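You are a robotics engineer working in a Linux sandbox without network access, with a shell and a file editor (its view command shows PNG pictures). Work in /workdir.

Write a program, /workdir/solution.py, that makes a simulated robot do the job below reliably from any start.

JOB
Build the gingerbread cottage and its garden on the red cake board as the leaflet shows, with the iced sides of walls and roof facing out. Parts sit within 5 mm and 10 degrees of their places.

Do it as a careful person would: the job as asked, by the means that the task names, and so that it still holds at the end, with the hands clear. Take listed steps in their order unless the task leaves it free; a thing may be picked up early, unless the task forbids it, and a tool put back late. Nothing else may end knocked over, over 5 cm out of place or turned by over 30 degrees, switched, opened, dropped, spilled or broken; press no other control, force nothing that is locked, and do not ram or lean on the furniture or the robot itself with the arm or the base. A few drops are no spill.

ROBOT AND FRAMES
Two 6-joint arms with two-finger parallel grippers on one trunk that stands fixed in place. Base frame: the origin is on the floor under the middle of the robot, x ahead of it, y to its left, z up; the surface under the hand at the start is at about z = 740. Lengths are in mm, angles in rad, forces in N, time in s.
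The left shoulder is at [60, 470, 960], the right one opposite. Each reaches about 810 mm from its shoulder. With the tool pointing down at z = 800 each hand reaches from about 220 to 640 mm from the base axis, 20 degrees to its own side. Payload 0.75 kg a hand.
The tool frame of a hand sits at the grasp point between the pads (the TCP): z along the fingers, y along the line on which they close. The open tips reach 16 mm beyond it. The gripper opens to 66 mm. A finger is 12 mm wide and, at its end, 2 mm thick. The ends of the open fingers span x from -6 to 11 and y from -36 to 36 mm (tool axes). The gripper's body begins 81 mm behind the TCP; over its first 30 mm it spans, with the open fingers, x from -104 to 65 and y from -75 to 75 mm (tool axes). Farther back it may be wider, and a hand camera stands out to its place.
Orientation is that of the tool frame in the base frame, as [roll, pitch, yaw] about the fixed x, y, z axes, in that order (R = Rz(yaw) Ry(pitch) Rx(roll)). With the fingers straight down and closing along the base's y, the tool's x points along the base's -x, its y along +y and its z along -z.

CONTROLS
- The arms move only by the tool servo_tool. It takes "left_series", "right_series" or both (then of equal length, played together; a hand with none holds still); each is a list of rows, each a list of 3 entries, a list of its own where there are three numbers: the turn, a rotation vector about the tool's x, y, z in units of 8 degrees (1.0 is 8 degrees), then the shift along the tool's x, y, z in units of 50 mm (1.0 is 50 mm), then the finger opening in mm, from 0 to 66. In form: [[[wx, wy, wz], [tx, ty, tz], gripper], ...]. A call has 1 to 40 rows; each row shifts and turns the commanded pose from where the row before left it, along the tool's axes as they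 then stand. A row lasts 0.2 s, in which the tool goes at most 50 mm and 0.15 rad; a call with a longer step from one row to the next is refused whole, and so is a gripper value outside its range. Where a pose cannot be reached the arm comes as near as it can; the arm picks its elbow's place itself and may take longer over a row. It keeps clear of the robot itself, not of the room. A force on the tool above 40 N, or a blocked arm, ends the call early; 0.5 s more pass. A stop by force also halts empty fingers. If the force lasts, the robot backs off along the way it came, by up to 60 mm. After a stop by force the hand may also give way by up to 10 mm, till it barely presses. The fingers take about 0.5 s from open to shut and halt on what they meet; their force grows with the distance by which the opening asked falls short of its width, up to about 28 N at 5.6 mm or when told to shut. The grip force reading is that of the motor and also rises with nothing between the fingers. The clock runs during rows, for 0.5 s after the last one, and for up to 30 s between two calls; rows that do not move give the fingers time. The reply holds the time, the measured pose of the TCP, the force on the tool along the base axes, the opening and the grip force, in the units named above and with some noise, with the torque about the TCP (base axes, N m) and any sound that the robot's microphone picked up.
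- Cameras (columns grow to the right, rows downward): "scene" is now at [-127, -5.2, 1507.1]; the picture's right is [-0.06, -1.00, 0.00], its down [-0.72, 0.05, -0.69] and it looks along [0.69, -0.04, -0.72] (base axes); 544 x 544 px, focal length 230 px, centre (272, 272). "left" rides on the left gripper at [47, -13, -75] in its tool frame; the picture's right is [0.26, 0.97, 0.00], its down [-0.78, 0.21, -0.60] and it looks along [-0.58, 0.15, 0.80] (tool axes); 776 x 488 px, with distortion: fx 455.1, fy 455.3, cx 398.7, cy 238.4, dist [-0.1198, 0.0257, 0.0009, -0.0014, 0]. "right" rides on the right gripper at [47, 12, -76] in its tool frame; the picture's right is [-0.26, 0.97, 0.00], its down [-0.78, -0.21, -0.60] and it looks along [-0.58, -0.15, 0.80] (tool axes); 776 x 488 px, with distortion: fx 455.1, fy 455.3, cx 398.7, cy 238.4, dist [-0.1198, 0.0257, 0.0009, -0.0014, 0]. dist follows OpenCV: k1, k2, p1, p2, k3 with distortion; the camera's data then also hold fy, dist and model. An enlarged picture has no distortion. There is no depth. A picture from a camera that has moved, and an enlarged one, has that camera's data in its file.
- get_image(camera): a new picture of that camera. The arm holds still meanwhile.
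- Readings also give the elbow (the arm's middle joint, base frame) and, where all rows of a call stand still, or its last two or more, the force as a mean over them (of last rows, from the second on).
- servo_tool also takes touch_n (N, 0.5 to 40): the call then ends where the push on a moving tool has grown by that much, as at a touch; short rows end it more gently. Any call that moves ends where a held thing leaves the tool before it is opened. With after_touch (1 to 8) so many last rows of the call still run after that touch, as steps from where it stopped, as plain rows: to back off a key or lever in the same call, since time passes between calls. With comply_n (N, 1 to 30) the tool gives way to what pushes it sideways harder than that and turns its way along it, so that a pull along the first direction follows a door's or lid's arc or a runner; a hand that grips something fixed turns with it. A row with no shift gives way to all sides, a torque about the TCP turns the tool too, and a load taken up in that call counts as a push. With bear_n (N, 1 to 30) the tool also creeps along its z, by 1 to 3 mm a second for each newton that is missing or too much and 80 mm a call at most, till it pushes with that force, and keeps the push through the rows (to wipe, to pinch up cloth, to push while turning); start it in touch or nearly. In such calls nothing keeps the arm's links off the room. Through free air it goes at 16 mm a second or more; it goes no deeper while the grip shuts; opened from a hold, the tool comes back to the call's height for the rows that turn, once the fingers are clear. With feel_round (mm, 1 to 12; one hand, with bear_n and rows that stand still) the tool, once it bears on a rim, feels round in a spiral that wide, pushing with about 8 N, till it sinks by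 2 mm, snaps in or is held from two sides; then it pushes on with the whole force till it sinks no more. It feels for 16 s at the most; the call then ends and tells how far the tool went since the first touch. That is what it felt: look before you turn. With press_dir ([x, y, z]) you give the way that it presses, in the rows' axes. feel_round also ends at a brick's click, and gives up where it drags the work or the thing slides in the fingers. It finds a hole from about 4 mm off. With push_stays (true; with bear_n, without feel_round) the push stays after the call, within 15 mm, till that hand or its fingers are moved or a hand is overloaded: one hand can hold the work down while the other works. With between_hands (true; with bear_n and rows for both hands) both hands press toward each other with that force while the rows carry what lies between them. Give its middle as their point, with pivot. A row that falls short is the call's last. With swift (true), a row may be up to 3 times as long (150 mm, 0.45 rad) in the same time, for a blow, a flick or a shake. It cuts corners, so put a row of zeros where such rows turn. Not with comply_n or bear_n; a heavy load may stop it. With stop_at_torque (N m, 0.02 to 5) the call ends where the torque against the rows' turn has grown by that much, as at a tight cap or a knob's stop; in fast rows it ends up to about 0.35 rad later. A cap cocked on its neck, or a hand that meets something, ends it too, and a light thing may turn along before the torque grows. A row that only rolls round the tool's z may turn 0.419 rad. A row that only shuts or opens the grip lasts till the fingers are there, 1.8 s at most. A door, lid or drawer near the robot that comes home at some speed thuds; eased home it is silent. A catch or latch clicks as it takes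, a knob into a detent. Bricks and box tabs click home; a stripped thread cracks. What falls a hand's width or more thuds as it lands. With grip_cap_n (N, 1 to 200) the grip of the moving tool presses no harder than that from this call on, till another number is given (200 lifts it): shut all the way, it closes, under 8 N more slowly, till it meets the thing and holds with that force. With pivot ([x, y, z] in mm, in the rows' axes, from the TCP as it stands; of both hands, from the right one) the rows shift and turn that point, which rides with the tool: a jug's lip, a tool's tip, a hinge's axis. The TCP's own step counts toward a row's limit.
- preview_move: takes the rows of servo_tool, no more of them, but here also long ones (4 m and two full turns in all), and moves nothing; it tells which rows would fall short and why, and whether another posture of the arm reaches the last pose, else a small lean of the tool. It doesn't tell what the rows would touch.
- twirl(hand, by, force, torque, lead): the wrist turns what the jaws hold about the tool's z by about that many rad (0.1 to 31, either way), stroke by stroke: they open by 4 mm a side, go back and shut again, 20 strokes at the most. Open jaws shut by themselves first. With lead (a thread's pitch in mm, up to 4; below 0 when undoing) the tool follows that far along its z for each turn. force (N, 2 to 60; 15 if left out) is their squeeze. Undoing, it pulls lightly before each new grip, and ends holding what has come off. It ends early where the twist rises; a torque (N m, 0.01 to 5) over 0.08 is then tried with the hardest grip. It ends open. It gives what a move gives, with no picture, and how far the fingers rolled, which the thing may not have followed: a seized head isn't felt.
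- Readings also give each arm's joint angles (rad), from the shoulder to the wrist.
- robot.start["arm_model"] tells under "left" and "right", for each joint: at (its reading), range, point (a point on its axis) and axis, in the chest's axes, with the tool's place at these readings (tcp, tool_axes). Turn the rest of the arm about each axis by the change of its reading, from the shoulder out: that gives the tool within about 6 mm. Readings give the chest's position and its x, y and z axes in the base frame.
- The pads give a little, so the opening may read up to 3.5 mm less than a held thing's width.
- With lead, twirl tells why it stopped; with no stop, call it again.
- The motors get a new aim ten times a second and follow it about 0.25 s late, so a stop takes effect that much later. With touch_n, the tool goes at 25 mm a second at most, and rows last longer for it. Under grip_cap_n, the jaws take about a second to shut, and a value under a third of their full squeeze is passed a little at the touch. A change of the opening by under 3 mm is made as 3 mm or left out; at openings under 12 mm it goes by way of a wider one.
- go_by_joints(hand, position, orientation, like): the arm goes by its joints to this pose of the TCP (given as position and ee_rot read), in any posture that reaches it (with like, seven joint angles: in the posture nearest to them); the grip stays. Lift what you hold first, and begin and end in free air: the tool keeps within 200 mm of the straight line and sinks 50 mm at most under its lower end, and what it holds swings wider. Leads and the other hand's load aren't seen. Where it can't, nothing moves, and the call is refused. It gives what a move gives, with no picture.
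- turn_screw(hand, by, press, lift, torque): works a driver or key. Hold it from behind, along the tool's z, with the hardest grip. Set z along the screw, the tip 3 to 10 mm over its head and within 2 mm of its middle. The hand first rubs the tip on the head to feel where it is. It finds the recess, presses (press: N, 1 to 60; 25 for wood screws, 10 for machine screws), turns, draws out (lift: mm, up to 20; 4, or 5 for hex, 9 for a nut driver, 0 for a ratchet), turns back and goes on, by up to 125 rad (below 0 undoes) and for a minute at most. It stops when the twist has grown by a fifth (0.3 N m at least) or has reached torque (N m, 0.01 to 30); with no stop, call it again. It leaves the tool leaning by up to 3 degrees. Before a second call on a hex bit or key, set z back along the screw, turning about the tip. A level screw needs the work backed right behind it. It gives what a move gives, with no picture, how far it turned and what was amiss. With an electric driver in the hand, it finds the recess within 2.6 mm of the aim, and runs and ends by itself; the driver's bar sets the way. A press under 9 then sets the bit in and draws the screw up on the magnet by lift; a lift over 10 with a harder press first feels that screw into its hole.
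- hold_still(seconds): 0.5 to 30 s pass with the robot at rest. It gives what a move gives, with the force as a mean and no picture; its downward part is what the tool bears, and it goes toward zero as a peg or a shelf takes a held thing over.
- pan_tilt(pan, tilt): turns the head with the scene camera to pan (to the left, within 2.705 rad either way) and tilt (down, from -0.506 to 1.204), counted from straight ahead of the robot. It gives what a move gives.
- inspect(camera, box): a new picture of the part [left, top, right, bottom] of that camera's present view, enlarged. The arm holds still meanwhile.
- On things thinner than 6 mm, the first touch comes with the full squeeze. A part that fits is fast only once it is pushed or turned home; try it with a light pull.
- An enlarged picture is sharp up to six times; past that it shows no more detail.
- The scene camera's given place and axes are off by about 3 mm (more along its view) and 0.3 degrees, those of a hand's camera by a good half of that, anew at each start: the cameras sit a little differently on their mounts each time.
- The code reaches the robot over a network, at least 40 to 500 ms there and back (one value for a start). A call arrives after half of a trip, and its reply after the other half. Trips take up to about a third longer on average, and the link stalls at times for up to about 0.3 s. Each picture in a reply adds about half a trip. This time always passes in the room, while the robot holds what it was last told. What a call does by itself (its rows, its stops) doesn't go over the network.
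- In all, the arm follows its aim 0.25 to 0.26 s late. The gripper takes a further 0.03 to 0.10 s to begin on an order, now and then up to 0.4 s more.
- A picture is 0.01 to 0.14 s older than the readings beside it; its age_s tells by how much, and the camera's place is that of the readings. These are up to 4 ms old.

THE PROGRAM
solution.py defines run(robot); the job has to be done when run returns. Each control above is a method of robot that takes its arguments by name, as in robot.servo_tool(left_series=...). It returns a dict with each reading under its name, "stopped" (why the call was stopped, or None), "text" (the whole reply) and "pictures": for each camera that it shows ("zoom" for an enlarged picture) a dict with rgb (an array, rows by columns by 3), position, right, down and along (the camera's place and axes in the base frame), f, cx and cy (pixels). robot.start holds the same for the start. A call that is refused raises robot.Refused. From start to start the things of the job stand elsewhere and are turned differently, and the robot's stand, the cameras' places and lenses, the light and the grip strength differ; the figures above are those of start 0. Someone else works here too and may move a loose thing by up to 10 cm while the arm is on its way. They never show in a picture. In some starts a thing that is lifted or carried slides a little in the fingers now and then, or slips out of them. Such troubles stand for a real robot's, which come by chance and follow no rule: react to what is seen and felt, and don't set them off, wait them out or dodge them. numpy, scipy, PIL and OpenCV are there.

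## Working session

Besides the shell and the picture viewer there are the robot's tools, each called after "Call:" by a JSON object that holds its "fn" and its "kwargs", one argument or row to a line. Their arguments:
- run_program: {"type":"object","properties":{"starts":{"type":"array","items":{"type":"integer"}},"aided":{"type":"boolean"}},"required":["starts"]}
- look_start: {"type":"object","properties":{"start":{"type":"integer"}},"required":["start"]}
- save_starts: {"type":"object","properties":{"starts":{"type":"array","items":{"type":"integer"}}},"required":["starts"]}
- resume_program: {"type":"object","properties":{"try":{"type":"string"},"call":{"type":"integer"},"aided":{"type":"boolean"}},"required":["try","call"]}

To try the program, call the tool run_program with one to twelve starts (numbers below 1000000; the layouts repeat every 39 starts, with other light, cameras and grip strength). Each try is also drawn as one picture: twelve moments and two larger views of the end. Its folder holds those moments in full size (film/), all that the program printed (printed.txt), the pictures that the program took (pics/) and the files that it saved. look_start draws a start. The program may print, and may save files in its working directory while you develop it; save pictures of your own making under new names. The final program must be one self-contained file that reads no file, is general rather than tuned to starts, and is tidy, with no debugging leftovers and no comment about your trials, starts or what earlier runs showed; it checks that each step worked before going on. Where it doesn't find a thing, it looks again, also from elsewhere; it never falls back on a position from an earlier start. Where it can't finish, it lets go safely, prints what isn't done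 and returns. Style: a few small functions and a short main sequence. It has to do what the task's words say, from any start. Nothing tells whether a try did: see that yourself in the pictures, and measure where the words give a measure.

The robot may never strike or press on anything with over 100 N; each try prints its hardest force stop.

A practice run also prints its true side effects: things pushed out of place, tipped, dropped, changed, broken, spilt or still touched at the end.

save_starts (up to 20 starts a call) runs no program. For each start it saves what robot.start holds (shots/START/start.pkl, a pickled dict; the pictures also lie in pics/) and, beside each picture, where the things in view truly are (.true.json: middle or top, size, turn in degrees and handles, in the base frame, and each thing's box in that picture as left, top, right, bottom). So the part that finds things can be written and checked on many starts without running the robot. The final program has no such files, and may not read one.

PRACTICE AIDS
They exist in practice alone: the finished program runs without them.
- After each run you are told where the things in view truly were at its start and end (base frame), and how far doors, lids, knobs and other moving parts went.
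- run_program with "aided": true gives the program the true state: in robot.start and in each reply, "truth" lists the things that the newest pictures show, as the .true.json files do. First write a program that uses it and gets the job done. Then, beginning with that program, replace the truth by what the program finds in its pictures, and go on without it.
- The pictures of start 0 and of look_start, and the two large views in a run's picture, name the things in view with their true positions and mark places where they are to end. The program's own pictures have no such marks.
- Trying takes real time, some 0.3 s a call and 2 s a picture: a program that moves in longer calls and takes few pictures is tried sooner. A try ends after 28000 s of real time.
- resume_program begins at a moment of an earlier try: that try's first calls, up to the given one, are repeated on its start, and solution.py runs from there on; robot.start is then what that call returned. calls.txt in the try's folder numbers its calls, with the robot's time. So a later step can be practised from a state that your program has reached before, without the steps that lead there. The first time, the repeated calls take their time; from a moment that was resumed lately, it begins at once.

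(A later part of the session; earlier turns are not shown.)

```bash
cd /workdir && cat src/a_geometry.py src/b_shapes.py src/d_hand.py
```

```text
"""Builds the gingerbread cottage and its garden on the cake board.

The program keeps a model of every thing on the table and fits it to the camera pictures.
Each part is picked, passed between the hands where needed, steered over its place by sight,
eased in and checked. Lengths are in mm, poses are 4 x 4 matrices.
"""
import itertools
from collections import namedtuple
from contextlib import contextmanager, suppress
from functools import cache, cached_property, partial

import cv2
import numpy as np
from numpy.linalg import inv, norm
from scipy.spatial import cKDTree
from scipy.spatial.transform import Rotation

TABLE = 740.0
PLATE = 12.0
SLOPE = 40.0
X, Y, Z = np.eye(3)
RANDOM = np.random.default_rng(1)


class Setback(Exception):
    """A step didn't work, so it has to be looked at and tried again."""


class Shortfall(Setback):
    """An arm didn't get all the way."""


# ---------------------------------------------------------------- poses

def pose(rotation=np.eye(3), position=(0, 0, 0)):
    matrix = np.zeros(np.shape(rotation)[:-2] + (4, 4))
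    matrix[..., :3, :3], matrix[..., :3, 3], matrix[..., 3, 3] = rotation, position, 1
    return matrix


def shift(x=0.0, y=0.0, z=0.0):
    return pose(position=(x, y, z))


def turn(axis, degrees):
    return pose(Rotation.from_rotvec(np.multiply.outer(np.radians(degrees), axis)).as_matrix())


def apply(matrix, points):
    offset = matrix[:3, 3] if matrix.ndim == 2 else matrix[:, None, :3, 3]
    return np.asarray(points, float) @ matrix[..., :3, :3].swapaxes(-1, -2) + offset


def unit(vectors):
    return vectors / (norm(vectors, axis=-1, keepdims=True) + 1e-12)


def rotation_vector(matrix):
    return Rotation.from_matrix(matrix[..., :3, :3]).as_rotvec()


def gap(a, b):
    """Distance in mm and angle in degrees between two poses."""
    cosine = ((a * b)[..., :3, :3].sum((-1, -2)) - 1) / 2
    return norm((a - b)[..., :3, 3], axis=-1), np.degrees(np.arccos(cosine.clip(-1, 1)))


def frame(z, x, position=(0, 0, 0)):
    """The pose with this z axis whose x axis is nearest to x."""
    z = unit(np.asarray(z, float))
    x = unit(x - z * (z * x).sum(-1, keepdims=True))
    return pose(np.stack([x, np.cross(z, x), z], -1), position)


def straight(a, b, count):
    """Poses along the straight way from a to b."""
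    step, shares = inv(a) @ b, np.linspace(0, 1, count)[:, None]
    return a @ pose(Rotation.from_rotvec(shares * rotation_vector(step)).as_matrix(), shares * step[:3, 3])


def thinned(points, spacing):
    """One of the points from each cell of a grid."""
    return points[np.unique(np.round(points / spacing), axis=0, return_index=True)[1]]


# ---------------------------------------------------------------- arm kinematics

SHOULDER = {'left': np.array([60, 470, 960.0]), 'right': np.array([60, -470, 960.0])}
MIRROR = {'left': np.array([-1, 1, 1, -1, 1, -1]), 'right': np.ones(6)}
UPPER_ARM, FOREARM, HAND = np.array([59.55, 0, 300]), 300.0, 199.8


def spin(axis, angle):
    """Rotation matrices about axis number 0, 1 or 2."""
    i, j = (axis + 1) % 3, (axis + 2) % 3
    matrix = np.zeros(np.shape(angle) + (3, 3))
    matrix[..., axis, axis] = 1
    matrix[..., i, i] = matrix[..., j, j] = np.cos(angle)
    matrix[..., j, i], matrix[..., i, j] = np.sin(angle), -np.sin(angle)
    return matrix


def links(side, joints):
    """Poses of the upper arm, the forearm and the tool."""
    q = (joints * MIRROR[side]).T
    upper = pose(spin(2, q[0]) @ spin(1, q[1]), SHOULDER[side])
    fore = upper @ pose(spin(1, q[2]) @ spin(2, q[3]), UPPER_ARM)
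    return upper, fore, fore @ pose(spin(1, q[4]) @ spin(2, q[5]), FOREARM * Z) @ shift(z=HAND)


def tool_pose(side, joints):
    return links(side, joints)[2]


def joints_for(side, tool):
    """Joint angles for a tool pose or an array of them; NaN where the arm is too short."""
    wrist = tool[..., :3, 3] - HAND * tool[..., :3, 2] - SHOULDER[side]
    upper, crook = norm(UPPER_ARM), np.arctan2(UPPER_ARM[0], UPPER_ARM[2])
    cosine = ((wrist ** 2).sum(-1) - upper ** 2 - FOREARM ** 2) / (2 * upper * FOREARM)
    bend = np.arccos(np.where(abs(cosine) <= 1, cosine, np.nan))
    waist = np.arctan2(wrist[..., 1], wrist[..., 0])
    lean = (np.arctan2(norm(wrist[..., :2], axis=-1), wrist[..., 2]) - crook
            - np.arctan2(FOREARM * np.sin(bend), upper + FOREARM * np.cos(bend)))
    rest = (spin(2, waist) @ spin(1, lean + bend + crook)).swapaxes(-1, -2) @ tool[..., :3, :3]
    hand = [np.arctan2(rest[..., 1, 2], rest[..., 0, 2]), np.arccos(rest[..., 2, 2].clip(-1, 1)),
            np.arctan2(rest[..., 2, 1], -rest[..., 2, 0])]
    return np.stack([waist, lean, bend + crook] + hand, -1) * MIRROR[side]


# ---------------------------------------------------------------- shapes

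WHITE, SHADED, RED, CHERRY = (230, 222, 208), (150, 135, 120), (165, 58, 51), (170, 50, 42)
GINGER, GREEN, WOOD, DARK = (178, 104, 56), (72, 138, 66), (188, 142, 90), (48, 45, 45)
PINK, PURPLE, YELLOW, HOLLOW = (230, 102, 133), (117, 68, 141), (216, 170, 42), (110, 65, 56)
UPRIGHT = turn(X, 90)


class Shape:
    """A solid given as faces: (loops of corners, colour), the outer loop counter-clockwise."""

    def __init__(self, faces, grain=3):
        self.faces, self.grain = faces, grain
        loops = [(k, loop) for k, (face, _) in enumerate(faces) for loop in face]
        self.face = np.concatenate([[k] * len(loop) for k, loop in loops])
        self.edges = np.concatenate([np.stack([loop, np.roll(loop, -1, 0)], 1) for _, loop in loops])
        spans = np.array([np.cross(face[0], np.roll(face[0], -1, 0)).sum(0) for face, _ in faces])
        self.normals, self.areas = unit(spans), norm(spans, axis=1) / 2
        self.anchors = np.array([face[0].mean(0) for face, _ in faces])
        self.colours = np.array([colour for _, colour in faces], np.float32)
        low, high = self.edges.min((0, 1)), self.edges.max((0, 1))
        self.middle, self.radius, self.colour = (low + high) / 2, norm(high - low) / 2, faces[0][1]

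    def grid(self, face, spacing, inset):
        """Points on a face that lie this far within its edges."""
        loops = self.faces[face][0]
        plane = frame(self.normals[face], loops[0][1] - loops[0][0], loops[0][0])
        spots, within = insets([apply(inv(plane), loop)[:, :2] for loop in loops], spacing)
        return apply(plane, level(spots[within > inset], 0))

    @cached_property
    def cloud(self):
        """Points all over the surface, its edges included."""
        return thinned(np.vstack([self.grid(k, self.grain, -0.7) for k in range(len(self.faces))]), 0.7 * self.grain)

    @cached_property
    def skin(self):
        """Points spread evenly over the surface, and the face that each lies on."""
        grids = [self.grid(k, (self.areas.sum() / 8000) ** 0.5, 0.1) for k in range(len(self.faces))]
        face = np.repeat(range(len(grids)), [len(grid) for grid in grids])
        areas = np.cumsum(self.areas[face] / np.bincount(face)[face])
        picks = np.searchsorted(areas, np.linspace(0.001, 0.999, 600) * areas[-1])
        return np.vstack(grids)[picks], face[picks]

    @cached_property
    def heart(self):
        """The middle of what has the main colour."""
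        points, face = self.skin
        return points[(self.colours[face] == self.colour).all(1)].mean(0)


def insets(loops, spacing):
    """A grid over a flat face with holes, and how far within its edges each spot lies."""
    ranges = [np.linspace(a, b, int((b - a) / spacing) + 2) for a, b in zip(loops[0].min(0), loops[0].max(0))]
    spots = list(itertools.product(*ranges))
    outer, *holes = [[cv2.pointPolygonTest(loop, spot, True) for spot in spots] for loop in map(np.float32, loops)]
    return np.array(spots), np.min([outer, *-np.array(holes)], 0)


def moved(matrix, faces):
    return [([apply(matrix, loop) for loop in loops], colour) for loops, colour in faces]


def level(outline, z):
    return np.column_stack([outline, np.full(len(outline), z)]).astype(float)


def rectangle(x0, x1, y0, y1):
    return np.array([(x0, y0), (x1, y0), (x1, y1), (x0, y1)], float)


def arc(x, y, radius, start=0, end=360, steps=16):
    angles = np.radians(np.linspace(start, end, steps + 1))
    return np.column_stack([x + radius * np.cos(angles), y + radius * np.sin(angles)])


def mirrored(half):
    """A whole outline from its right half, listed upward."""
    return np.array(list(half) + [(-x, y) for x, y in half[::-1] if x], float)


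def sleeve(rings, colour):
    return [([np.array([a[i - 1], a[i], b[i], b[i - 1]])], colour)
            for a, b in zip(rings, rings[1:]) for i in range(len(a))]


def loft(rings, colour):
    return sleeve(rings, colour) + [([rings[0][::-1]], colour), ([rings[-1]], colour)]


def prism(outline, z0, z1, colour):
    return loft([level(outline, z0), level(outline, z1)], colour)


def box(x0, x1, y0, y1, z0, z1, colour):
    return prism(rectangle(x0, x1, y0, y1), z0, z1, colour)


def circles(profile):
    return [level(arc(0, 0, radius)[:-1], z) for radius, z in profile]


def collar(foot, top, mouth, bore, height, throat):
    """A round socket."""
    return (sleeve(circles([(foot, 0), (top, height), (mouth, height)]), WHITE)
            + sleeve(circles([(mouth, height), (bore, throat), (bore, 0)]), SHADED))


def bars(length, span, height):
    """Two bevelled bars along x with a gap of span between them."""
    near, thick, bevel = span / 2, p('bar_w', 5), p('bar_b', 2)
    section = [(near, 0), (near + thick, 0), (near + thick, height - p('bar_r', 0.8)), (near + thick - p('bar_r', 0.8), height),
               (near + bevel, height), (near, height - p('bar_d', 3))]
    bar = moved(frame(X, Y), prism(section, -length / 2, length / 2, WHITE))
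    bar[0] = (bar[0][0], SHADED)
    return bar + moved(turn(Z, 180), bar)


def socket(width, height, depth=6.0):
    """A frame of bars round a foot that is width along x and depth along y."""
    play, lap = p('play', 1.4), p('lap', 5)
    return (bars(width + play + lap, depth + play, height)
            + moved(turn(Z, 90), bars(depth + play + lap, width + play, height))
            + [([level(rectangle(-width, width, -depth - play, depth + play) / 2, 0.3)], HOLLOW)] * (depth < 10))


def slab(length, width, radius, colour):
    x, y = length / 2 - radius, width / 2 - radius
    corners = [(x, y), (-x, y), (-x, -y), (x, -y)]
    outline = np.vstack([arc(*c, radius, 90 * k, 90 * k + 90, 3) for k, c in enumerate(corners)])
    return prism(outline, -PLATE, 0, colour)


def cookie(outline, icing, colour=GINGER, holes=(), both_sides=False):
    """A flat part, x across, z up and iced on its -y side."""
    rings = [outline] + [hole[::-1] for hole in holes]
    faces = [([level(r, 3) for r in rings], colour), ([level(r, -3)[::-1] for r in rings], colour)]
    for ring in rings:
        faces += sleeve([level(ring, -3), level(ring, 3)], colour)
    for line in icing:
        line = np.array(line, float)
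        beside = unit(np.gradient(line, axis=0)) @ [[0, -1], [1, 0]] * p('ice_w', 0.95)
        band = [([level(np.vstack([line + beside, (line - beside)[::-1]]), 3 + p('ice_h', 0.7))], WHITE)]
        faces += band + (moved(turn(Y, 180), band) if both_sides else [])
    return Shape(moved(UPRIGHT, faces))


def window(x, z, half):
    steps = (-half, 0, half)
    return ([[(x - half, z + d), (x + half, z + d)] for d in steps]
            + [[(x + d, z - half), (x + d, z + half)] for d in steps])


def slot(mouth, end):
    """The outline of a cross-lap slot at x = 45, from its inner to its outer lip."""
    half, lip = p('slot_w', 3.7), mouth + np.sign(end - mouth) * 2
    return [(43 - half, mouth), (45 - half, lip), (45 - half, end), (45 + half, end),
            (45 + half, lip), (47 + half, mouth)]


PEAK = p('eave', 56) + 65 * np.tan(np.radians(SLOPE))


def wall_shape():
    outline = mirrored([(65, 0), (65, 66)] + slot(66, p('wslot', 32))[::-1])
    x, z, half = p('wwx', 19), p('wwz', 33), p('wwh', 11)
    return cookie(outline, window(x, z, half) + window(-x, z, half))


def gable_shape(with_door):
    a, b, top = p('tab0', 52.4), p('tab1', 36.4), p('tabh', 9.5)
    tab = np.array([(a, 0), (a, top - 2), (a - 2, top), (b + 2, top), (b, top - 2), (b, 0)])
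    tab = apply(shift(0, PEAK) @ turn(Z, -SLOPE), level(tab, 0))[:, :2]
    doorway = [(0, p('dw3', 43)), (p('dw1', 9.2), p('dw2', 39.2)), (13, p('dw0', 30)), (13, 0)] if with_door else []
    outline = mirrored(doorway + slot(0, p('gslot', 34)) + [(65, 0), (65, p('eave', 56)), *tab, (0, PEAK)])
    z, r = p('rwz', 77), p('rwr', 10.7)
    icing = [arc(0, z, r), [(-r, z), (r, z)], [(0, z - r), (0, z + r)]]
    r = p('archr', 17)
    arch = [[(r, 2), *arc(0, p('archz', 30), r, 0, 180, 8), (-r, 2)]]
    return cookie(outline, icing + (arch if with_door else window(0, p('gwz', 33), p('gwh', 14))))


def roof_shape():
    x, z = p('notchx', 5.5), p('notchz', 87.2)
    outline = mirrored([(65, 0), (65, 92), (x, 92), (x, z)])
    h = p('holew', 4.5)
    holes = [rectangle(x - h, x + h, p('hole0', 38.5), p('hole1', 56.8)) for x in (-45, 45)]
    icing = [arc(16 * k - 8 * (count - 1), p('scz', 12.5) + p('scd', 16) * row, p('scr', 7.8), 180, 360, 5)
             for row, count in enumerate((8, 7, 4, 3, 8)) for k in range(count)]
    return cookie(outline, icing, holes=holes)


def door_shape():
    outline = mirrored([(10.5, 0), (12, 1.5), (12, p('do0', 30)), (p('do1', 8.5), p('do2', 38.5)), (0, 42)])
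    return cookie(outline, [arc(0, p('doz', 27.5), p('dor', 6))], CHERRY, both_sides=True)


def tree_shape():
    w = p('trw', 9.5)
    outline = mirrored([(w - 3, 0), (w, 3), (w, p('tr0', 16)), (23, p('tr0', 16)), (p('tr1', 11), p('tr2', 36)), (p('tr3', 17.3), p('tr2', 36)),
                        (p('tr4', 6.5), p('tr5', 54)), (p('tr6', 11.5), p('tr5', 54)), (0, 72)])
    icing = [[(-x, z + sag), (-x / 2, z), (x / 2, z), (x, z + sag)]
             for x, z, sag in ((15, p('ga0', 20.7), 3), (11, p('ga1', 39.7), 3), (p('ga3', 6), p('ga2', 57), 2))]
    return cookie(outline, icing, GREEN, both_sides=True)


def fence_shape():
    z = p('fe0', 28)
    outline = mirrored([(25, 0), (27, 2), (27, z), (18, 37), (9, z), (0, 37)])
    icing = [[(-24, p('fe1', 20.5)), (24, p('fe1', 20.5))]] + [[(x, p('fe2', 13)), (x, p('fe3', 30.5))] for x in (-18, 0, 18)]
    return cookie(outline, icing, both_sides=True)


def chimney_shape():
    x, y, z, top = p('chx', 15), p('chy', 12), p('chz', 11.5), p('chtop', 32.5)
    section = mirrored([(x - z / np.tan(np.radians(SLOPE)), z), (x, 0), (x, top)])
    return Shape(moved(UPRIGHT, prism(section, -y, y, GINGER)) + box(-16, 16, -13, 13, top, 38, WHITE)
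                 + box(-p('tox', 3), p('tox', 3), -p('toy', 4), p('toy', 4), p('toz', 0.5), z, GINGER))


def lollipop_shape():
    heights = np.array([-10.2, -9, -p('b2', 7.4), -p('b1', 5), -1.8, 1.8, p('b1', 5), p('b2', 7.4), 9, 10.2]) / 10.4
    rings = circles(np.column_stack([np.sqrt(1 - heights ** 2), heights]) * p('ballr', 10.4) + (0, p('ballz', 52.5)))
    ball = [(loops, WHITE if k // 16 in (2, 6) else PINK) for k, (loops, _) in enumerate(loft(rings, PINK))]
    return Shape(ball + loft(circles([(0.8, 0), (2, 1), (2.5, 2.5), (2.5, 43)]), WHITE))


def gumdrop_shape(colour):
    return Shape(loft(circles([(p('ua', 8.9), 0), (p('ub', 8.5), p('uc', 12)), (p('ud', 6.6), p('ue', 16.6)), (p('uf', 3.3), p('ug', 19.3)), (0.5, p('uh', 20))]), colour))


ACROSS = turn(Z, -90)
HOUSE = shift(p('house', 45))
DOOR_PLACE = shift(p('doorx', -22), p('doory', -18.5))
TREE_PLACES = [shift(x, y) @ ACROSS for x, y in ((p('tx0', 88), p('ty', 110)), (p('tx1', 18), p('ty', 110)), (p('tx0', 88), -p('ty', 110)))]
LOLLIPOP_PLACES = [shift(p('lx', -46), y) for y in (p('ly', 95), -p('ly', 95))]
FENCE_PLACES = [shift(p('fx', -102), y) @ ACROSS for y in (p('fy', 98), -p('fy', 98))]
RING_PLACES = [shift(x, y) for x in (p('rx0', -62), p('rx1', -105)) for y in (p('ry', 30), -p('ry', 30))]
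RACK_SLOTS = [shift(54 * k - 135, -20) @ ACROSS for k in range(6)]
RACK_DEPTHS = np.repeat([p('h0', 12), p('h1', 22), p('h2', 14)], 2)
RACK_DOOR, RACK_CHIMNEY = shift(-110, 90), shift(-35, 90) @ ACROSS
TRAY_TREES = [shift(p('ttx', 70), y) @ ACROSS for y in (75, 0, -75)]
TRAY_FENCES = [shift(p('ttx', 70) - 130, y) @ ACROSS for y in (50, -50)]
TRAY_CONES = [shift(p('tcx', 0), y) for y in (p('tcy', 50), p('tcy2', -30))]
TRAY_RINGS = [shift(p('trx', -125), y * p('try', 25) + p('try0', 0)) for y in (-3, -1, 1, 3)]


def spread(places, faces):
    return [face for place in places for face in moved(place, faces)]


def board_shape():
    rails = bars(p('rail_l', 74), 6 + p('play', 1.4), p('rail_h', 7)) + moved(turn(Z, 90), bars(p('stop_l', 13), p('stop_s', 131.4), p('stop_h', 7)))
    return Shape(slab(p('bl', 250), p('bw', 280), 1.5, RED) + spread([HOUSE @ shift(y=45), HOUSE @ shift(y=-45)], rails)
                 + moved(DOOR_PLACE, socket(24, p('door_h', 12))) + spread(TREE_PLACES, socket(2 * p('trw', 9.5), p('tree_h', 12)))
                 + spread(FENCE_PLACES, socket(54, p('fence_h', 12)))
                 + spread(LOLLIPOP_PLACES, collar(p('c0', 9.7), p('c1', 7.8), p('c2', 3.3), p('c2', 3.3), p('c_h', 16), 15))
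                 + spread(RING_PLACES, collar(p('r0', 13.5), p('r1', 13), p('r2', 10.3), p('r3', 10), p('r_h', 6), 2)))


def rack_shape():
    holders = [face for place, depth in zip(RACK_SLOTS, RACK_DEPTHS) for face in moved(place, socket(130, depth))]
    return Shape(moved(shift(p('rox', 0), p('roy', 0)), slab(p('rl', 318), p('rw', 228), 10, WHITE)) + holders + moved(RACK_DOOR, socket(24, p('h3', 12)))
                 + moved(RACK_CHIMNEY, socket(30, p('h4', 5), 24)))


def tray_shape():
    return Shape(moved(shift(0, p('toy0', 0)), slab(p('tl', 290), p('tw', 225), 10, WHITE)) + spread(TRAY_TREES, socket(2 * p('trw', 9.5), p('h5', 12)))
                 + spread(TRAY_FENCES, socket(54, p('h6', 12)))
                 + spread(TRAY_CONES, collar(p('tc0', 8), p('tc1', 6.5), 3.3, 3.3, p('tc_h', 16), 15))
                 + spread(TRAY_RINGS, collar(p('tr_0', 12.5), p('tr_0', 12.5), p('tr_1', 10), p('tr_1', 10), p('tr_h', 3), 2)))


def leaflet_shape():
    return Shape(moved(shift(190, 0, -PLATE) @ turn(Y, 20), box(0, 4, -215, 215, 0, 297, WHITE)), grain=8)


def finger_shapes(sign):
    """The wedge and the root of the finger on the tool's +y or -y side, with its pad at y = 0."""
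    wedge = loft([level(rectangle(-20.5, 17.7, 5.3, 22.9), -32.2), level(rectangle(-1.9, 7.9, -0.1, 1.7), 16)], DARK)
    outline = mirrored([(18, -70), (28, -53), (27.5, -46.3), (24.7, -42), (17, -32.2)])
    root = moved(UPRIGHT, prism(outline, -26, -6.8, DARK))
    return [Shape([([face[::sign] * (1, sign, 1)], DARK) for (face,), _ in faces]) for faces in (wedge, root)]


def palm_shape(side):
    """The gripper's rail, motor, cameras and wrist."""
    lens = -13 if side == 'left' else 13
    return Shape(box(-20, 20, -75, 75, -95, -70, DARK) + box(-34, 32, -35, 35, -94, -80, DARK)
                 + box(-38, 15, -17, 17, -165, -93, DARK) + box(-114, -38, -22, 22, -134, -92, DARK)
                 + box(30, 64, lens - 9, lens + 9, -91, -77, DARK) + box(-22, 22, -28, 28, -220, -135, DARK), grain=6)


# ---------------------------------------------------------------- hands

LOWEST = np.array([-2.9, -1.7, 0.52, -2.9, 0.25, -2.9])
HIGHEST = np.array([2.9, 1.18, 2.95, 2.9, 2.08, 2.9])
AT_EASE = np.array([0.3, 0.15, 0.45, 0.3, 0.45, 0.3])
SCATTER = np.array([1.6, 2.5, 3.5, 2, 2.5, 2.3]) / 1000
BIAS_SIGMA = np.array([0.5, 0.6, 0.6, 1.2, 1.2, 1.2])
PAD = np.array([3, 0, 12])
GRIP_FORCE, SHARED_GRIP_FORCE, WIDE_OPEN = 18, 13, 66


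def pose_reading(reply, side):
    return pose(Rotation.from_euler('xyz', reply[side + '_ee_rot']).as_matrix(), reply[side + '_position'])


def joint_readings(reply, side):
    """An arm's joint angles, refined by the steadier reading of its tool's position."""
    joints = np.delete(reply[side + '_joint angles'], 2)
    here, *beside = tool_pose(side, joints + np.eye(7, 6, -1) / 1000)[:, :3, 3]
    return joints + np.linalg.pinv((beside - here).T) @ (reply[side + '_position'] - here) / 1000


class Hand(Body):
    """An arm's tool. Its true joint angles are the readings plus a bias that is found by sight."""

    def __init__(self, robot, side):
        super().__init__(side, palm_shape(side), sharp=False)
        self.robot, self.side, self.other = robot, side, None
        self.load, self.hold = None, None
        self.bias, self.doubt = np.zeros(6), 3.0
        self.fingers = [Body('finger', shape, self, sharp=not root)
                        for sign in (1, -1) for root, shape in enumerate(finger_shapes(sign))]
        self.limbs = [Body('limb', Shape(box(-25, x, -25, 25, -20, 320, DARK), 12), sharp=False) for x in (80, 25)]
        self.pinch = Body('pinch', None, self, shift(*PAD))
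        mount = inv(pose_reading(robot.start, side)) @ camera_pose(robot.start['pictures'][side])
        self.camera = Camera(robot, side, self, mount)
        self.read(robot.start)
        self.aim, self.lead, self.jaws = self.joints, np.zeros(6), WIDE_OPEN

    def read(self, reply):
        self.joints, self.opening = joint_readings(reply, self.side), reply[self.side + '_opening']
        self.show(self.angles, self.opening)

    @property
    def angles(self):
        return self.joints + self.bias

    def show(self, angles, opening):
        """Sets the model of the arm to these true angles and this opening."""
        self.limbs[0].local, self.limbs[1].local, self.local = links(self.side, angles)
        for finger, sign in zip(self.fingers, (1, 1, -1, -1)):
            finger.local = shift(y=sign * opening / 2)

    def level_load(self):
        """A flat part can only slide and swivel between the pads."""
        x, _, z, at = self.pinch.local[:3].T * (1, 0, 1)
        self.pinch.local = frame(z, x, at)

    def pieces(self):
        return [self] + self.fingers + self.limbs

    def twists(self):
        steps = inv(self.local) @ tool_pose(self.side, self.angles + np.eye(6) * np.radians(0.01))
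        return 100 * np.hstack([steps[:, :3, 3], rotation_vector(steps)])

    def nudge(self, step):
        self.bias = self.bias + np.radians(step)
        self.show(self.angles, self.opening)

    @cached_property
    def feelers(self):
        """Points on the shut gripper, densest at its tips, and the side to which each opens."""
        finger = np.vstack([body.shape.cloud for body in self.fingers[:2]])
        finger = np.vstack([thinned(finger[finger[:, 2] > -12], 4), thinned(finger[finger[:, 2] <= -12], 10)])
        groups = [finger, finger * (1, -1, 1), thinned(self.shape.cloud, 18), thinned(self.shape.edges[:, 0], 8)]
        points, sides = np.vstack(groups), np.repeat([Y, -Y, 0 * Y, 0 * Y], [len(group) for group in groups], 0)
        order = np.argsort(-points[:, 2])
        return points[order], sides[order]

    def hull(self, tools, openings, share=slice(None)):
        """The gripper's points at these tool poses, from the tips back, and the margin that each has to keep."""
        points, sides = self.feelers[0][share], self.feelers[1][share]
        return apply(tools, points + np.multiply.outer(openings, sides) / 2), 0.08 * norm(points - PAD, axis=1)

    def angles_for(self, tools):
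        angles = joints_for(self.side, tools)
        if np.isnan(angles).any():
            raise Setback(f'too far for the {self.side} arm')
        return angles

    def strain(self, tools):
        """How hard each tool pose is on the joints; infinite where the arm can't take it."""
        joints = joints_for(self.side, tools) - self.bias
        slack = np.minimum(joints - LOWEST, HIGHEST - joints) / AT_EASE
        return np.where((slack > 0).all(-1), ((1 - slack).clip(0) ** 2).sum(-1), np.inf)

    def play(self, aims):
        """Commands these joint angles, one a row."""
        poses = tool_pose(self.side, np.array([self.aim, *aims]))
        steps = inv(poses[:-1]) @ poses[1:]
        rows = [[spin.tolist(), move.tolist(), float(self.jaws)]
                for spin, move in zip(rotation_vector(steps) / np.radians(8), steps[:, :3, 3] / 50)]
        self.aim, force = aims[-1], GRIP_FORCE if self.jaws or self.other.jaws else SHARED_GRIP_FORCE
        for first in range(0, len(rows), 40):
            reply = self.robot.servo_tool(**{self.side + '_series': rows[first:first + 40]}, grip_cap_n=force)
            self.read(reply)
            self.other.read(reply)
            if reply['stopped'] or 'out of reach' in reply['text']:
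                self.aim, self.lead = self.joints, np.zeros(6)
                raise Setback(reply['stopped']) if reply['stopped'] else Shortfall(f'the {self.side} arm fell short')

    @property
    def sag(self):
        """How far the aim is ahead of the joints, beyond their friction."""
        return self.aim - self.joints - self.lead

    def unwind(self, sag):
        """Stops pressing: takes the aim back to the sag that the arm had in free air."""
        self.play(np.linspace(self.aim, self.joints + self.lead + sag, 4)[1:])

    def follow(self, path, pace):
        """Goes along true joint angles at pace mm a row. Each joint's aim leads it by the play of its friction."""
        aims = [self.aim]
        for step in np.diff([self.angles, *path], axis=0):
            reach = norm((apply(tool_pose(self.side, aims[-1]), -HAND * Z) - SHOULDER[self.side])[:2])
            lead = np.array([4.2, max(0.026 * reach, 8), 5.8, 2, 1, 5]) / 1000
            lead = (self.lead * (step != 0) + 10 * step).clip(-lead, lead)
            aims.append(aims[-1] + step + lead - self.lead)
            self.lead = lead
        poses = tool_pose(self.side, np.array(aims))
        distances, degrees = gap(poses[:-1], poses[1:])
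        progress = np.cumsum([0, *np.maximum(distances, 6 * degrees) / pace])
        self.doubt = max(self.doubt, min(self.doubt + progress[-1] * pace / 250, 1))
        count = int(progress[-1] + min(progress[-1], 3)) + 1
        speeds = np.minimum(np.minimum(np.arange(count) + 1, count - np.arange(count)), 3)
        rows = np.cumsum([*speeds, 0]) / speeds.sum() * progress[-1]
        self.play(np.column_stack([np.interp(rows, progress, joint) for joint in np.transpose(aims)]))

    def steer(self, target, pace=10):
        """Goes straight to a true tool pose."""
        distance, degrees = gap(self.pose, target)
        path = self.angles_for(straight(self.pose, target, int(distance / 8 + degrees / 2) + 2))
        if abs(np.diff(path, axis=0)).max() > 0.5:
            raise Setback(f'the {self.side} arm has no straight way')
        self.follow(path[1:], pace)

    def home_in(self, target, points=PAD[None], lax=0 * Z):
        """Brings these points of the tool exactly to a pose, less so along the lax direction.

        The last millimetres are made with as few joints as will do, since each adds its scatter.
        """
        if gap(self.pose, target)[0] > 6:
            self.steer(target)
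        choices, before = np.array(list(itertools.product((0, 1), repeat=6))), np.inf
        for _ in range(4):
            tools = tool_pose(self.side, self.angles + np.eye(7, 6, -1) * SCATTER)
            offsets = (apply(tools, points) - apply(target, points)) @ (np.eye(3) - 0.7 * np.outer(lax, lax))
            error, *beside = np.hstack([offsets.reshape(7, -1) / len(points) ** 0.5, 30 * rotation_vector(inv(target) @ tools)])
            rates = (beside - error) * choices[..., None]
            steps = -np.linalg.solve(rates @ rates.swapaxes(1, 2) + 0.003 * np.eye(6), (rates @ error)[..., None])
            left = ((error + (steps * rates).sum(1)) ** 2).sum(1) + (rates ** 2).sum((1, 2))
            if left.min() > left[0] - 0.25 or left[0] > max(0.6 * before, 9):
                break
            before = left[0]
            self.follow([self.angles + steps[left.argmin(), :, 0] * SCATTER], 12)

    def grip(self, opening):
        """Opens or shuts the fingers. A hand that already holds the part eases its grip first."""
        if opening != self.jaws:
            self.jaws = opening
            if not opening and self.other.load:
                self.other.play([self.other.aim] * 2)
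            self.play([self.aim] * (2 if opening else 6))
```

```bash
cd /workdir && cat src/e_plan.py
```

```text
# ---------------------------------------------------------------- parts and their grasps

Hold = namedtuple('Hold', 'hand tool width opening')
Plan = namedtuple('Plan', 'cost hold meeting taker', defaults=(None, None, None))
STANDOFF, LIFT, HOVER = 55, 45, 30
DETOUR = 3


class Grasps(namedtuple('Grasps', 'tools widths openings flaws')):
    """Tool poses in a part's frame, with the part's width there, the opening to come with, and a cost."""

    def hold(self, hand, k):
        return Hold(hand, self.tools[k], self.widths[k], self.openings[k])

    def plan(self, hand, costs):
        return Plan(costs.min(), self.hold(hand, costs.argmin()))


def alike_grasps(tools, width, gape, flaws):
    return Grasps(tools, *np.broadcast_arrays(width, width + gape, flaws + np.zeros(len(tools))))


def joined(*grasps):
    return Grasps(*map(np.concatenate, zip(*grasps)))


def pinches(shape, spots, closing, width, flaws=0.0, rolls=(0,), gape=16):
    """Pinches at these spots of a part, from all sides."""
    leans = turn(closing, np.arange(0, 360, 15))[:, None] @ frame(-Z, np.cross(Z, closing)) @ turn(Z, rolls)
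    leans = leans.reshape(-1, 4, 4) @ shift(*-PAD)
    tools = np.concatenate([shift(*spot) @ leans for spot in spots])
    flaws = np.repeat(flaws + norm(np.array(spots) - shape.middle, axis=1) / 80, len(leans))
    x, y, z = abs(apply(inv(tools), thinned(shape.cloud, 4)) - PAD + 90 * Z).transpose(2, 0, 1)
    between = (x < 38 - z / 3) & (z < 96)
    fits = np.where(between, (z > 62) & (y < width / 2 + 1.2), z > 26).all(1)
    return alike_grasps(tools[fits], width, gape, flaws[fits])


def edge_pinches(x, heights, width, gape):
    """Pinches across the edges of a cookie, for when it lies flat."""
    tools = [turn(Z, side) @ shift(across, 2.3 - 5 * np.sin(np.radians(abs(lean))), z) @ turn(X, lean)
             @ frame(Y, up * Z) @ shift(-PAD[0], 0, -16)
             for side, across, z, lean, up in itertools.product((0, 180), {x, -x}, heights, range(-30, 31, 15), (1, -1))]
    return alike_grasps(np.array(tools), width, gape, 5)


def cookie_grasps(shape, *edges):
    spots, inset = insets([loop[:, ::2] for loop in shape.faces[0][0]], 1)
    rings = [thinned(spots[abs(inset - depth) < 0.6], 3 + shape.radius / 5) for depth in (5, 9, 14, 20)]
    return joined(edge_pinches(*edges), *[pinches(shape, np.insert(ring, 1, 0, 1), Y, 6, flaw, rolls=(0, 180))
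                                          for ring, flaw in zip(rings, (1.2, 0.5, 0.15, 0)) if len(ring)])


def chimney_grasps(shape):
    spots = np.array([(0, 0, 20), (0, 0, 25), (6, 0, 24), (-6, 0, 24)])
    return joined(pinches(shape, spots, Y, 25), pinches(shape, spots[:, [1, 0, 2]], X, 31))


def lollipop_grasps(shape):
    ball = [pinches(shape, [52.5 * Z], unit(Y + slant * Z), 21, abs(slant), gape=gape)
            for slant, gape in ((0, 16), (0, 7), (0.4, 12), (-0.4, 12))]
    return joined(*ball, pinches(shape, [24 * Z, 33 * Z], Y, 5, 0.5, gape=11))


def gumdrop_grasps(shape):
    spots, flaws = np.outer([5, 9, 11.5, 14], Z), np.array([0.4, 0, 0.1, 0.6])
    end_on = shift(z=10) @ frame(X, Y) @ turn(Z, [0, 180]) @ shift(*-PAD)
    return joined(pinches(shape, spots, Y, 17.5, flaws), pinches(shape, spots, Y, 17.5, flaws + 0.6, gape=7),
                  alike_grasps(end_on, 20, 14, 1.5))


def handles(places, width):
    """Pinches from above on what stands at these places of a plate."""
    leans = turn(Y, [-20, -10, 0, 10, 20])[:, None] @ turn(Z, [0, 180])
    leans = shift(z=5) @ leans.reshape(-1, 4, 4) @ frame(-Z, X) @ shift(*-PAD)
    tools = np.concatenate([place @ leans for place in places])
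    return alike_grasps(tools, width, 16, 10 * (1 + tools[:, 2, 2]))


class Site(Body):
    """Where a part can be put: the length, direction and play of the way in, and the parts that bear it there."""

    def __init__(self, plate, local, stroke, way_out=Z, play=1.3, bearers=()):
        super().__init__('site', None, plate, local)
        self.stroke, self.way_out, self.play, self.bearers = stroke, way_out, play, bearers

    def seat(self, height=0):
        """The part's pose at this height over its seat, which moves along with the bearers."""
        offsets = [body.centre - apply(body.site.pose, body.shape.middle) for body in self.bearers]
        return shift(*np.mean(offsets or [0 * Z], 0)) @ self.pose @ shift(*height * self.way_out)

    def exit(self):
        """The straight move that takes a part from its seat to well over it."""
        return self.pose[:3, :3] @ self.way_out * (self.stroke + HOVER)


class Part(Body):
    """A part with its site, holders and bare resting poses in which to grasp it anew, and the turns that leave it alike."""

    def __init__(self, name, shape, grasps, site, stopovers=(), rests=(), alike=1, leeway=(1.5, 1.5, 1, 2, 2, 2)):
        super().__init__(name, shape)
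        self.grasps, self.site, self.stopovers, self.rests, self.leeway = grasps, site, stopovers, rests, leeway
        self.turns, self.is_round = turn(Z, np.arange(alike) * 360 / alike), alike > 2


# ---------------------------------------------------------------- planning

class Obstacles:
    def __init__(self, bodies):
        points = np.concatenate([apply(body.pose, body.shape.cloud) for body in bodies])
        self.tree = cKDTree(points, 32, balanced_tree=False)

    def room(self, points, margins, most=12):
        """The least room, up to the most that matters, that sets of points have beyond their margins."""
        distances = self.tree.query(points, eps=0.1, distance_upper_bound=most + np.max(margins))[0]
        return (np.minimum(distances, points[..., 2] - TABLE) - margins).min(-1).clip(max=most)


def crowding(room, least):
    return np.where(room > least, 1.5 * (1 - room / 12) ** 2, np.inf)


def access(hand, poses, grasps, way_out, obstacles, least):
    """For each pose of a part and each grasp, the cost of getting the fingers there and of taking the way out."""
    tools = shift(*3 * unit(way_out)) @ poses[:, None] @ grasps.tools
    costs = np.max([hand.strain(t) for t in (tools, tools @ shift(z=-STANDOFF), shift(*way_out) @ tools)], 0)
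    rooms = np.full((2,) + costs.shape, 12.0)
    stations = [(0, tools, grasps.widths), (0, tools, grasps.openings),
                (1, tools @ shift(z=-25), grasps.openings), (1, shift(*20 * unit(way_out)) @ tools, grasps.widths)]
    for share in (slice(0, 24), slice(24, None, 9), slice(25, None, 2)):
        for k, station, openings in stations:
            live = np.nonzero(np.isfinite(costs) & (rooms.min(0) > least))
            room = obstacles.room(*hand.hull(station[live], openings[live[1]], share))
            rooms[k][live] = np.minimum(rooms[k][live], room)
    return costs + crowding(rooms, least).mean(0) + grasps.flaws


def favoured(costs, count):
    """Draws indices, those with low costs most often."""
    odds = np.exp((costs.min() - costs) / 0.5)
    return RANDOM.choice(len(costs), count, p=odds / odds.sum())


def cheapest(plans):
    return min(plans, key=lambda plan: plan.cost)


def way_out(part):
    """The straight move that frees a part from where it is."""
    return part.site.exit() if norm((part.pose - part.site.pose)[:3, 3]) < part.site.stroke + 5 else LIFT * Z


class Planner:
    """Finds the holds by which a part gets to a site. Cookies may change hands on the way; sweets are too small."""

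    def __init__(self, part, hands, obstacles, meeting, least):
        self.part, self.hands, self.obstacles, self.meeting, self.least = part, hands, obstacles, meeting, least
        self.at = cache(lambda site: self.starts(site.seat(), site.exit()))

    def starts(self, where, way_out):
        """Each hand's grasps of the part in a pose, each from its best side and with the cost of holding it so."""
        grasps, turns = self.part.grasps, self.part.turns
        costs = {hand: access(hand, where @ turns, grasps, way_out, self.obstacles, self.least) for hand in self.hands}
        return {hand: grasps._replace(tools=turns[cost.argmin(0)] @ grasps.tools, flaws=cost.min(0))
                for hand, cost in costs.items()}

    def from_rest(self, starts, site):
        return self.best(site, [(hand, grasps, grasps.flaws + self.at(site)[hand].flaws) for hand, grasps in starts.items()])

    def from_hold(self, hand, site):
        """A plan from a hand's present hold. Where it has no hand-over, its tool is turned to suit the seat."""
        tool, width, turns = inv(self.part.pose) @ hand.pose, hand.hold.width, self.part.turns
        start = alike_grasps(tool[None], width, hand.hold.opening - width, 0)
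        costs = access(hand, site.seat() @ turns, start, site.exit(), self.obstacles, self.least - 1.3)
        return self.best(site, [(hand, start._replace(tools=turns[costs.argmin()] @ start.tools), costs.min(0))])

    def onward(self, stop, site, stops):
        """The cost from a stopover to a site, for sweets perhaps by way of one more."""
        def cost(here, there):
            return DETOUR + self.from_rest(self.at(here), there).cost

        return min([cost(stop, site)] + [cost(stop, via) + cost(via, site) for via in stops if self.part.is_round])

    def best(self, site, options):
        plans = [starts.plan(hand, direct) for hand, starts, direct in options]
        for count, (hand, starts, _) in itertools.product((1, 2), options):
            if cheapest(plans).cost > DETOUR * count + starts.flaws.min() + 1 and not self.part.is_round:
                plans.append(self.relay(hand, starts, site, count))
        return cheapest(plans)

    def relay(self, hand, starts, site, count, tries=2500):
        """The best of many random chains of holds with this many hand-overs."""
        grasps, hands, best = self.part.grasps, [hand, hand.other, hand][:count + 1], Plan(np.inf)
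        stages = [starts] + [grasps] * (count - 1) + [self.at(site)[hands[-1]]]
        if not all(np.isfinite(stage.flaws).any() for stage in stages):
            return best
        for k, stage in enumerate(stages):
            picks = favoured(stage.flaws, tries)
            stages[k] = Grasps(*(column[picks] for column in stage))
            stages[k].tools[:] = RANDOM.choice(self.part.turns if k else [np.eye(4)], tries) @ stages[k].tools
        meetings, strains = zip(*[self.meet(hands[k], inv(stages[k].tools) @ stages[k + 1].tools) for k in range(count)])
        costs = DETOUR * count + sum(strains) + sum(stage.flaws for stage in stages)
        for n in np.argsort(costs)[:700]:
            if costs[n] + 0.3 >= best.cost:
                break
            holds = [stage.hold(hand, n) for stage, hand in zip(stages, hands)]
            cost = costs[n] + sum(self.closeness(meetings[k][n], *holds[k:k + 2]) for k in range(count))
            best = cheapest([best, Plan(cost, holds[0], meetings[0][n], holds[1])])
        return best

    def meet(self, giver, offsets):
        """For each offset from the giving to the taking tool, an easy and low pose of the giver, and its cost."""
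        places = self.meeting + RANDOM.uniform((-30, -60, 0), (40, 60, 120), (4000, 3)) + self.part.shape.radius * Z
        pool = pose(Rotation.random(len(places), RANDOM).as_matrix(), places)
        own = giver.strain(pool) + (pool[:, 2, 2] + 0.4).clip(0) + (places[:, 2] - places[:, 2].min()) / 150
        choices = favoured(own, (len(offsets), 30))
        takers = pool[choices] @ offsets[:, None]
        strain = np.maximum(giver.other.strain(takers), giver.other.strain(takers @ shift(z=-STANDOFF)))
        strain += own[choices] + (takers[..., 2, 2] + 0.4).clip(0) + 3 * (offsets[:, None, 2, 2] - 0.2).clip(0)
        return pool[choices[np.arange(len(offsets)), strain.argmin(1)]], strain.min(1)

    def closeness(self, meeting, giver, taker):
        """The cost of two grippers' nearness to each other and to other things, as the one comes and the other goes."""
        where, backing = meeting @ inv(giver.tool), straight(shift(), shift(z=-STANDOFF), 3)
        given, margins = giver.hand.hull(meeting @ backing, (giver.width + giver.opening) / 2)
        taken, _ = taker.hand.hull(where @ taker.tool @ backing, (taker.width + taker.opening) / 2)
        room = self.obstacles.room(apply(where, self.part.shape.cloud[::5]), 12)
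        for hold, still, moving in ((giver, given[0], taken), (taker, taken[0], given)):
            if room > 4:
                solid = np.vstack([still, apply(where @ hold.tool, hold.hand.shape.cloud)])
                distances, _ = cKDTree(solid, balanced_tree=False).query(moving, distance_upper_bound=30)
                room = min(room, (distances - margins).min())
        is_clear = room > 4 and self.obstacles.room(np.stack([given[0], taken[0]]), margins + 15).min() > 0
        return crowding(room, 4) if is_clear else np.inf


def sweep(corners):
    """Closely spaced joint angles along a path through these corners."""
    levers = np.array([600, 600, 450, 250, 250, 150])
    return np.concatenate([np.linspace(a, b, int(norm((b - a) * levers) / 15) + 2)[1:]
                           for a, b in zip(corners, corners[1:])])


def route(hand, goal, obstacles):
    """A path to these true joint angles that keeps the gripper, the forearm and the load clear."""
    points, margins = hand.hull(np.eye(4), hand.opening)
    if hand.load:
        load = apply(inv(hand.pose) @ hand.load.pose, thinned(hand.load.shape.cloud, 7))
        points, margins = np.vstack([points, load]), np.append(margins, np.full(len(load), 2))
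    bone = np.outer(np.linspace(0, FOREARM, 9), Z)
    margins = np.append(margins, np.full(len(bone), 30))

    def room(angles, among=obstacles):
        _, fore, tool = links(hand.side, angles)
        return among.room(np.vstack([apply(tool, points), apply(fore, bone)]), margins, 26)

    def escape(angles):
        """Short steps away from the other hand, till there is room."""
        trials = joints_for(hand.side, pose(position=15 * unit(RANDOM.normal(size=(40, 3)))) @ tool_pose(hand.side, angles))
        best = max([angles, *trials[np.isfinite(trials).all(1)]], key=lambda trial: room(trial, other_hand))
        return [angles] + (escape(best) if min(room(best, other_hand) - 1, 20) > room(angles, other_hand) else [])

    start, at_start, at_goal = hand.angles, room(hand.angles), room(goal)
    other_hand = Obstacles(hand.other.pieces())
    ends = escape(start), escape(goal)
    for attempt in range(400):
        leaving, coming = ends if attempt % 2 == 0 or attempt < 60 else ([start], [goal])
        lifts = RANDOM.uniform(0, min(0.05 * attempt, 0.7), (2, 1)) * np.eye(6)[1]
        vias = [leaving[-1], coming[-1]] - lifts + RANDOM.normal(size=(2, 6)) * (attempt > 12) * RANDOM.uniform(0, 0.3)
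        path = sweep([*leaving, *vias.clip(np.minimum(LOWEST, goal), np.maximum(HIGHEST, goal)), *coming[::-1]])
        steps = np.arange(len(path))
        need = np.minimum(at_start - 4 + 2 * steps, at_goal - 4 + 2 * steps[::-1]).clip(max=25 - attempt / 30)
        if all(room(path[k]) >= need[k] for k in RANDOM.permutation(steps)):
            return path
    raise Setback(f'no free way for the {hand.side} arm')
```

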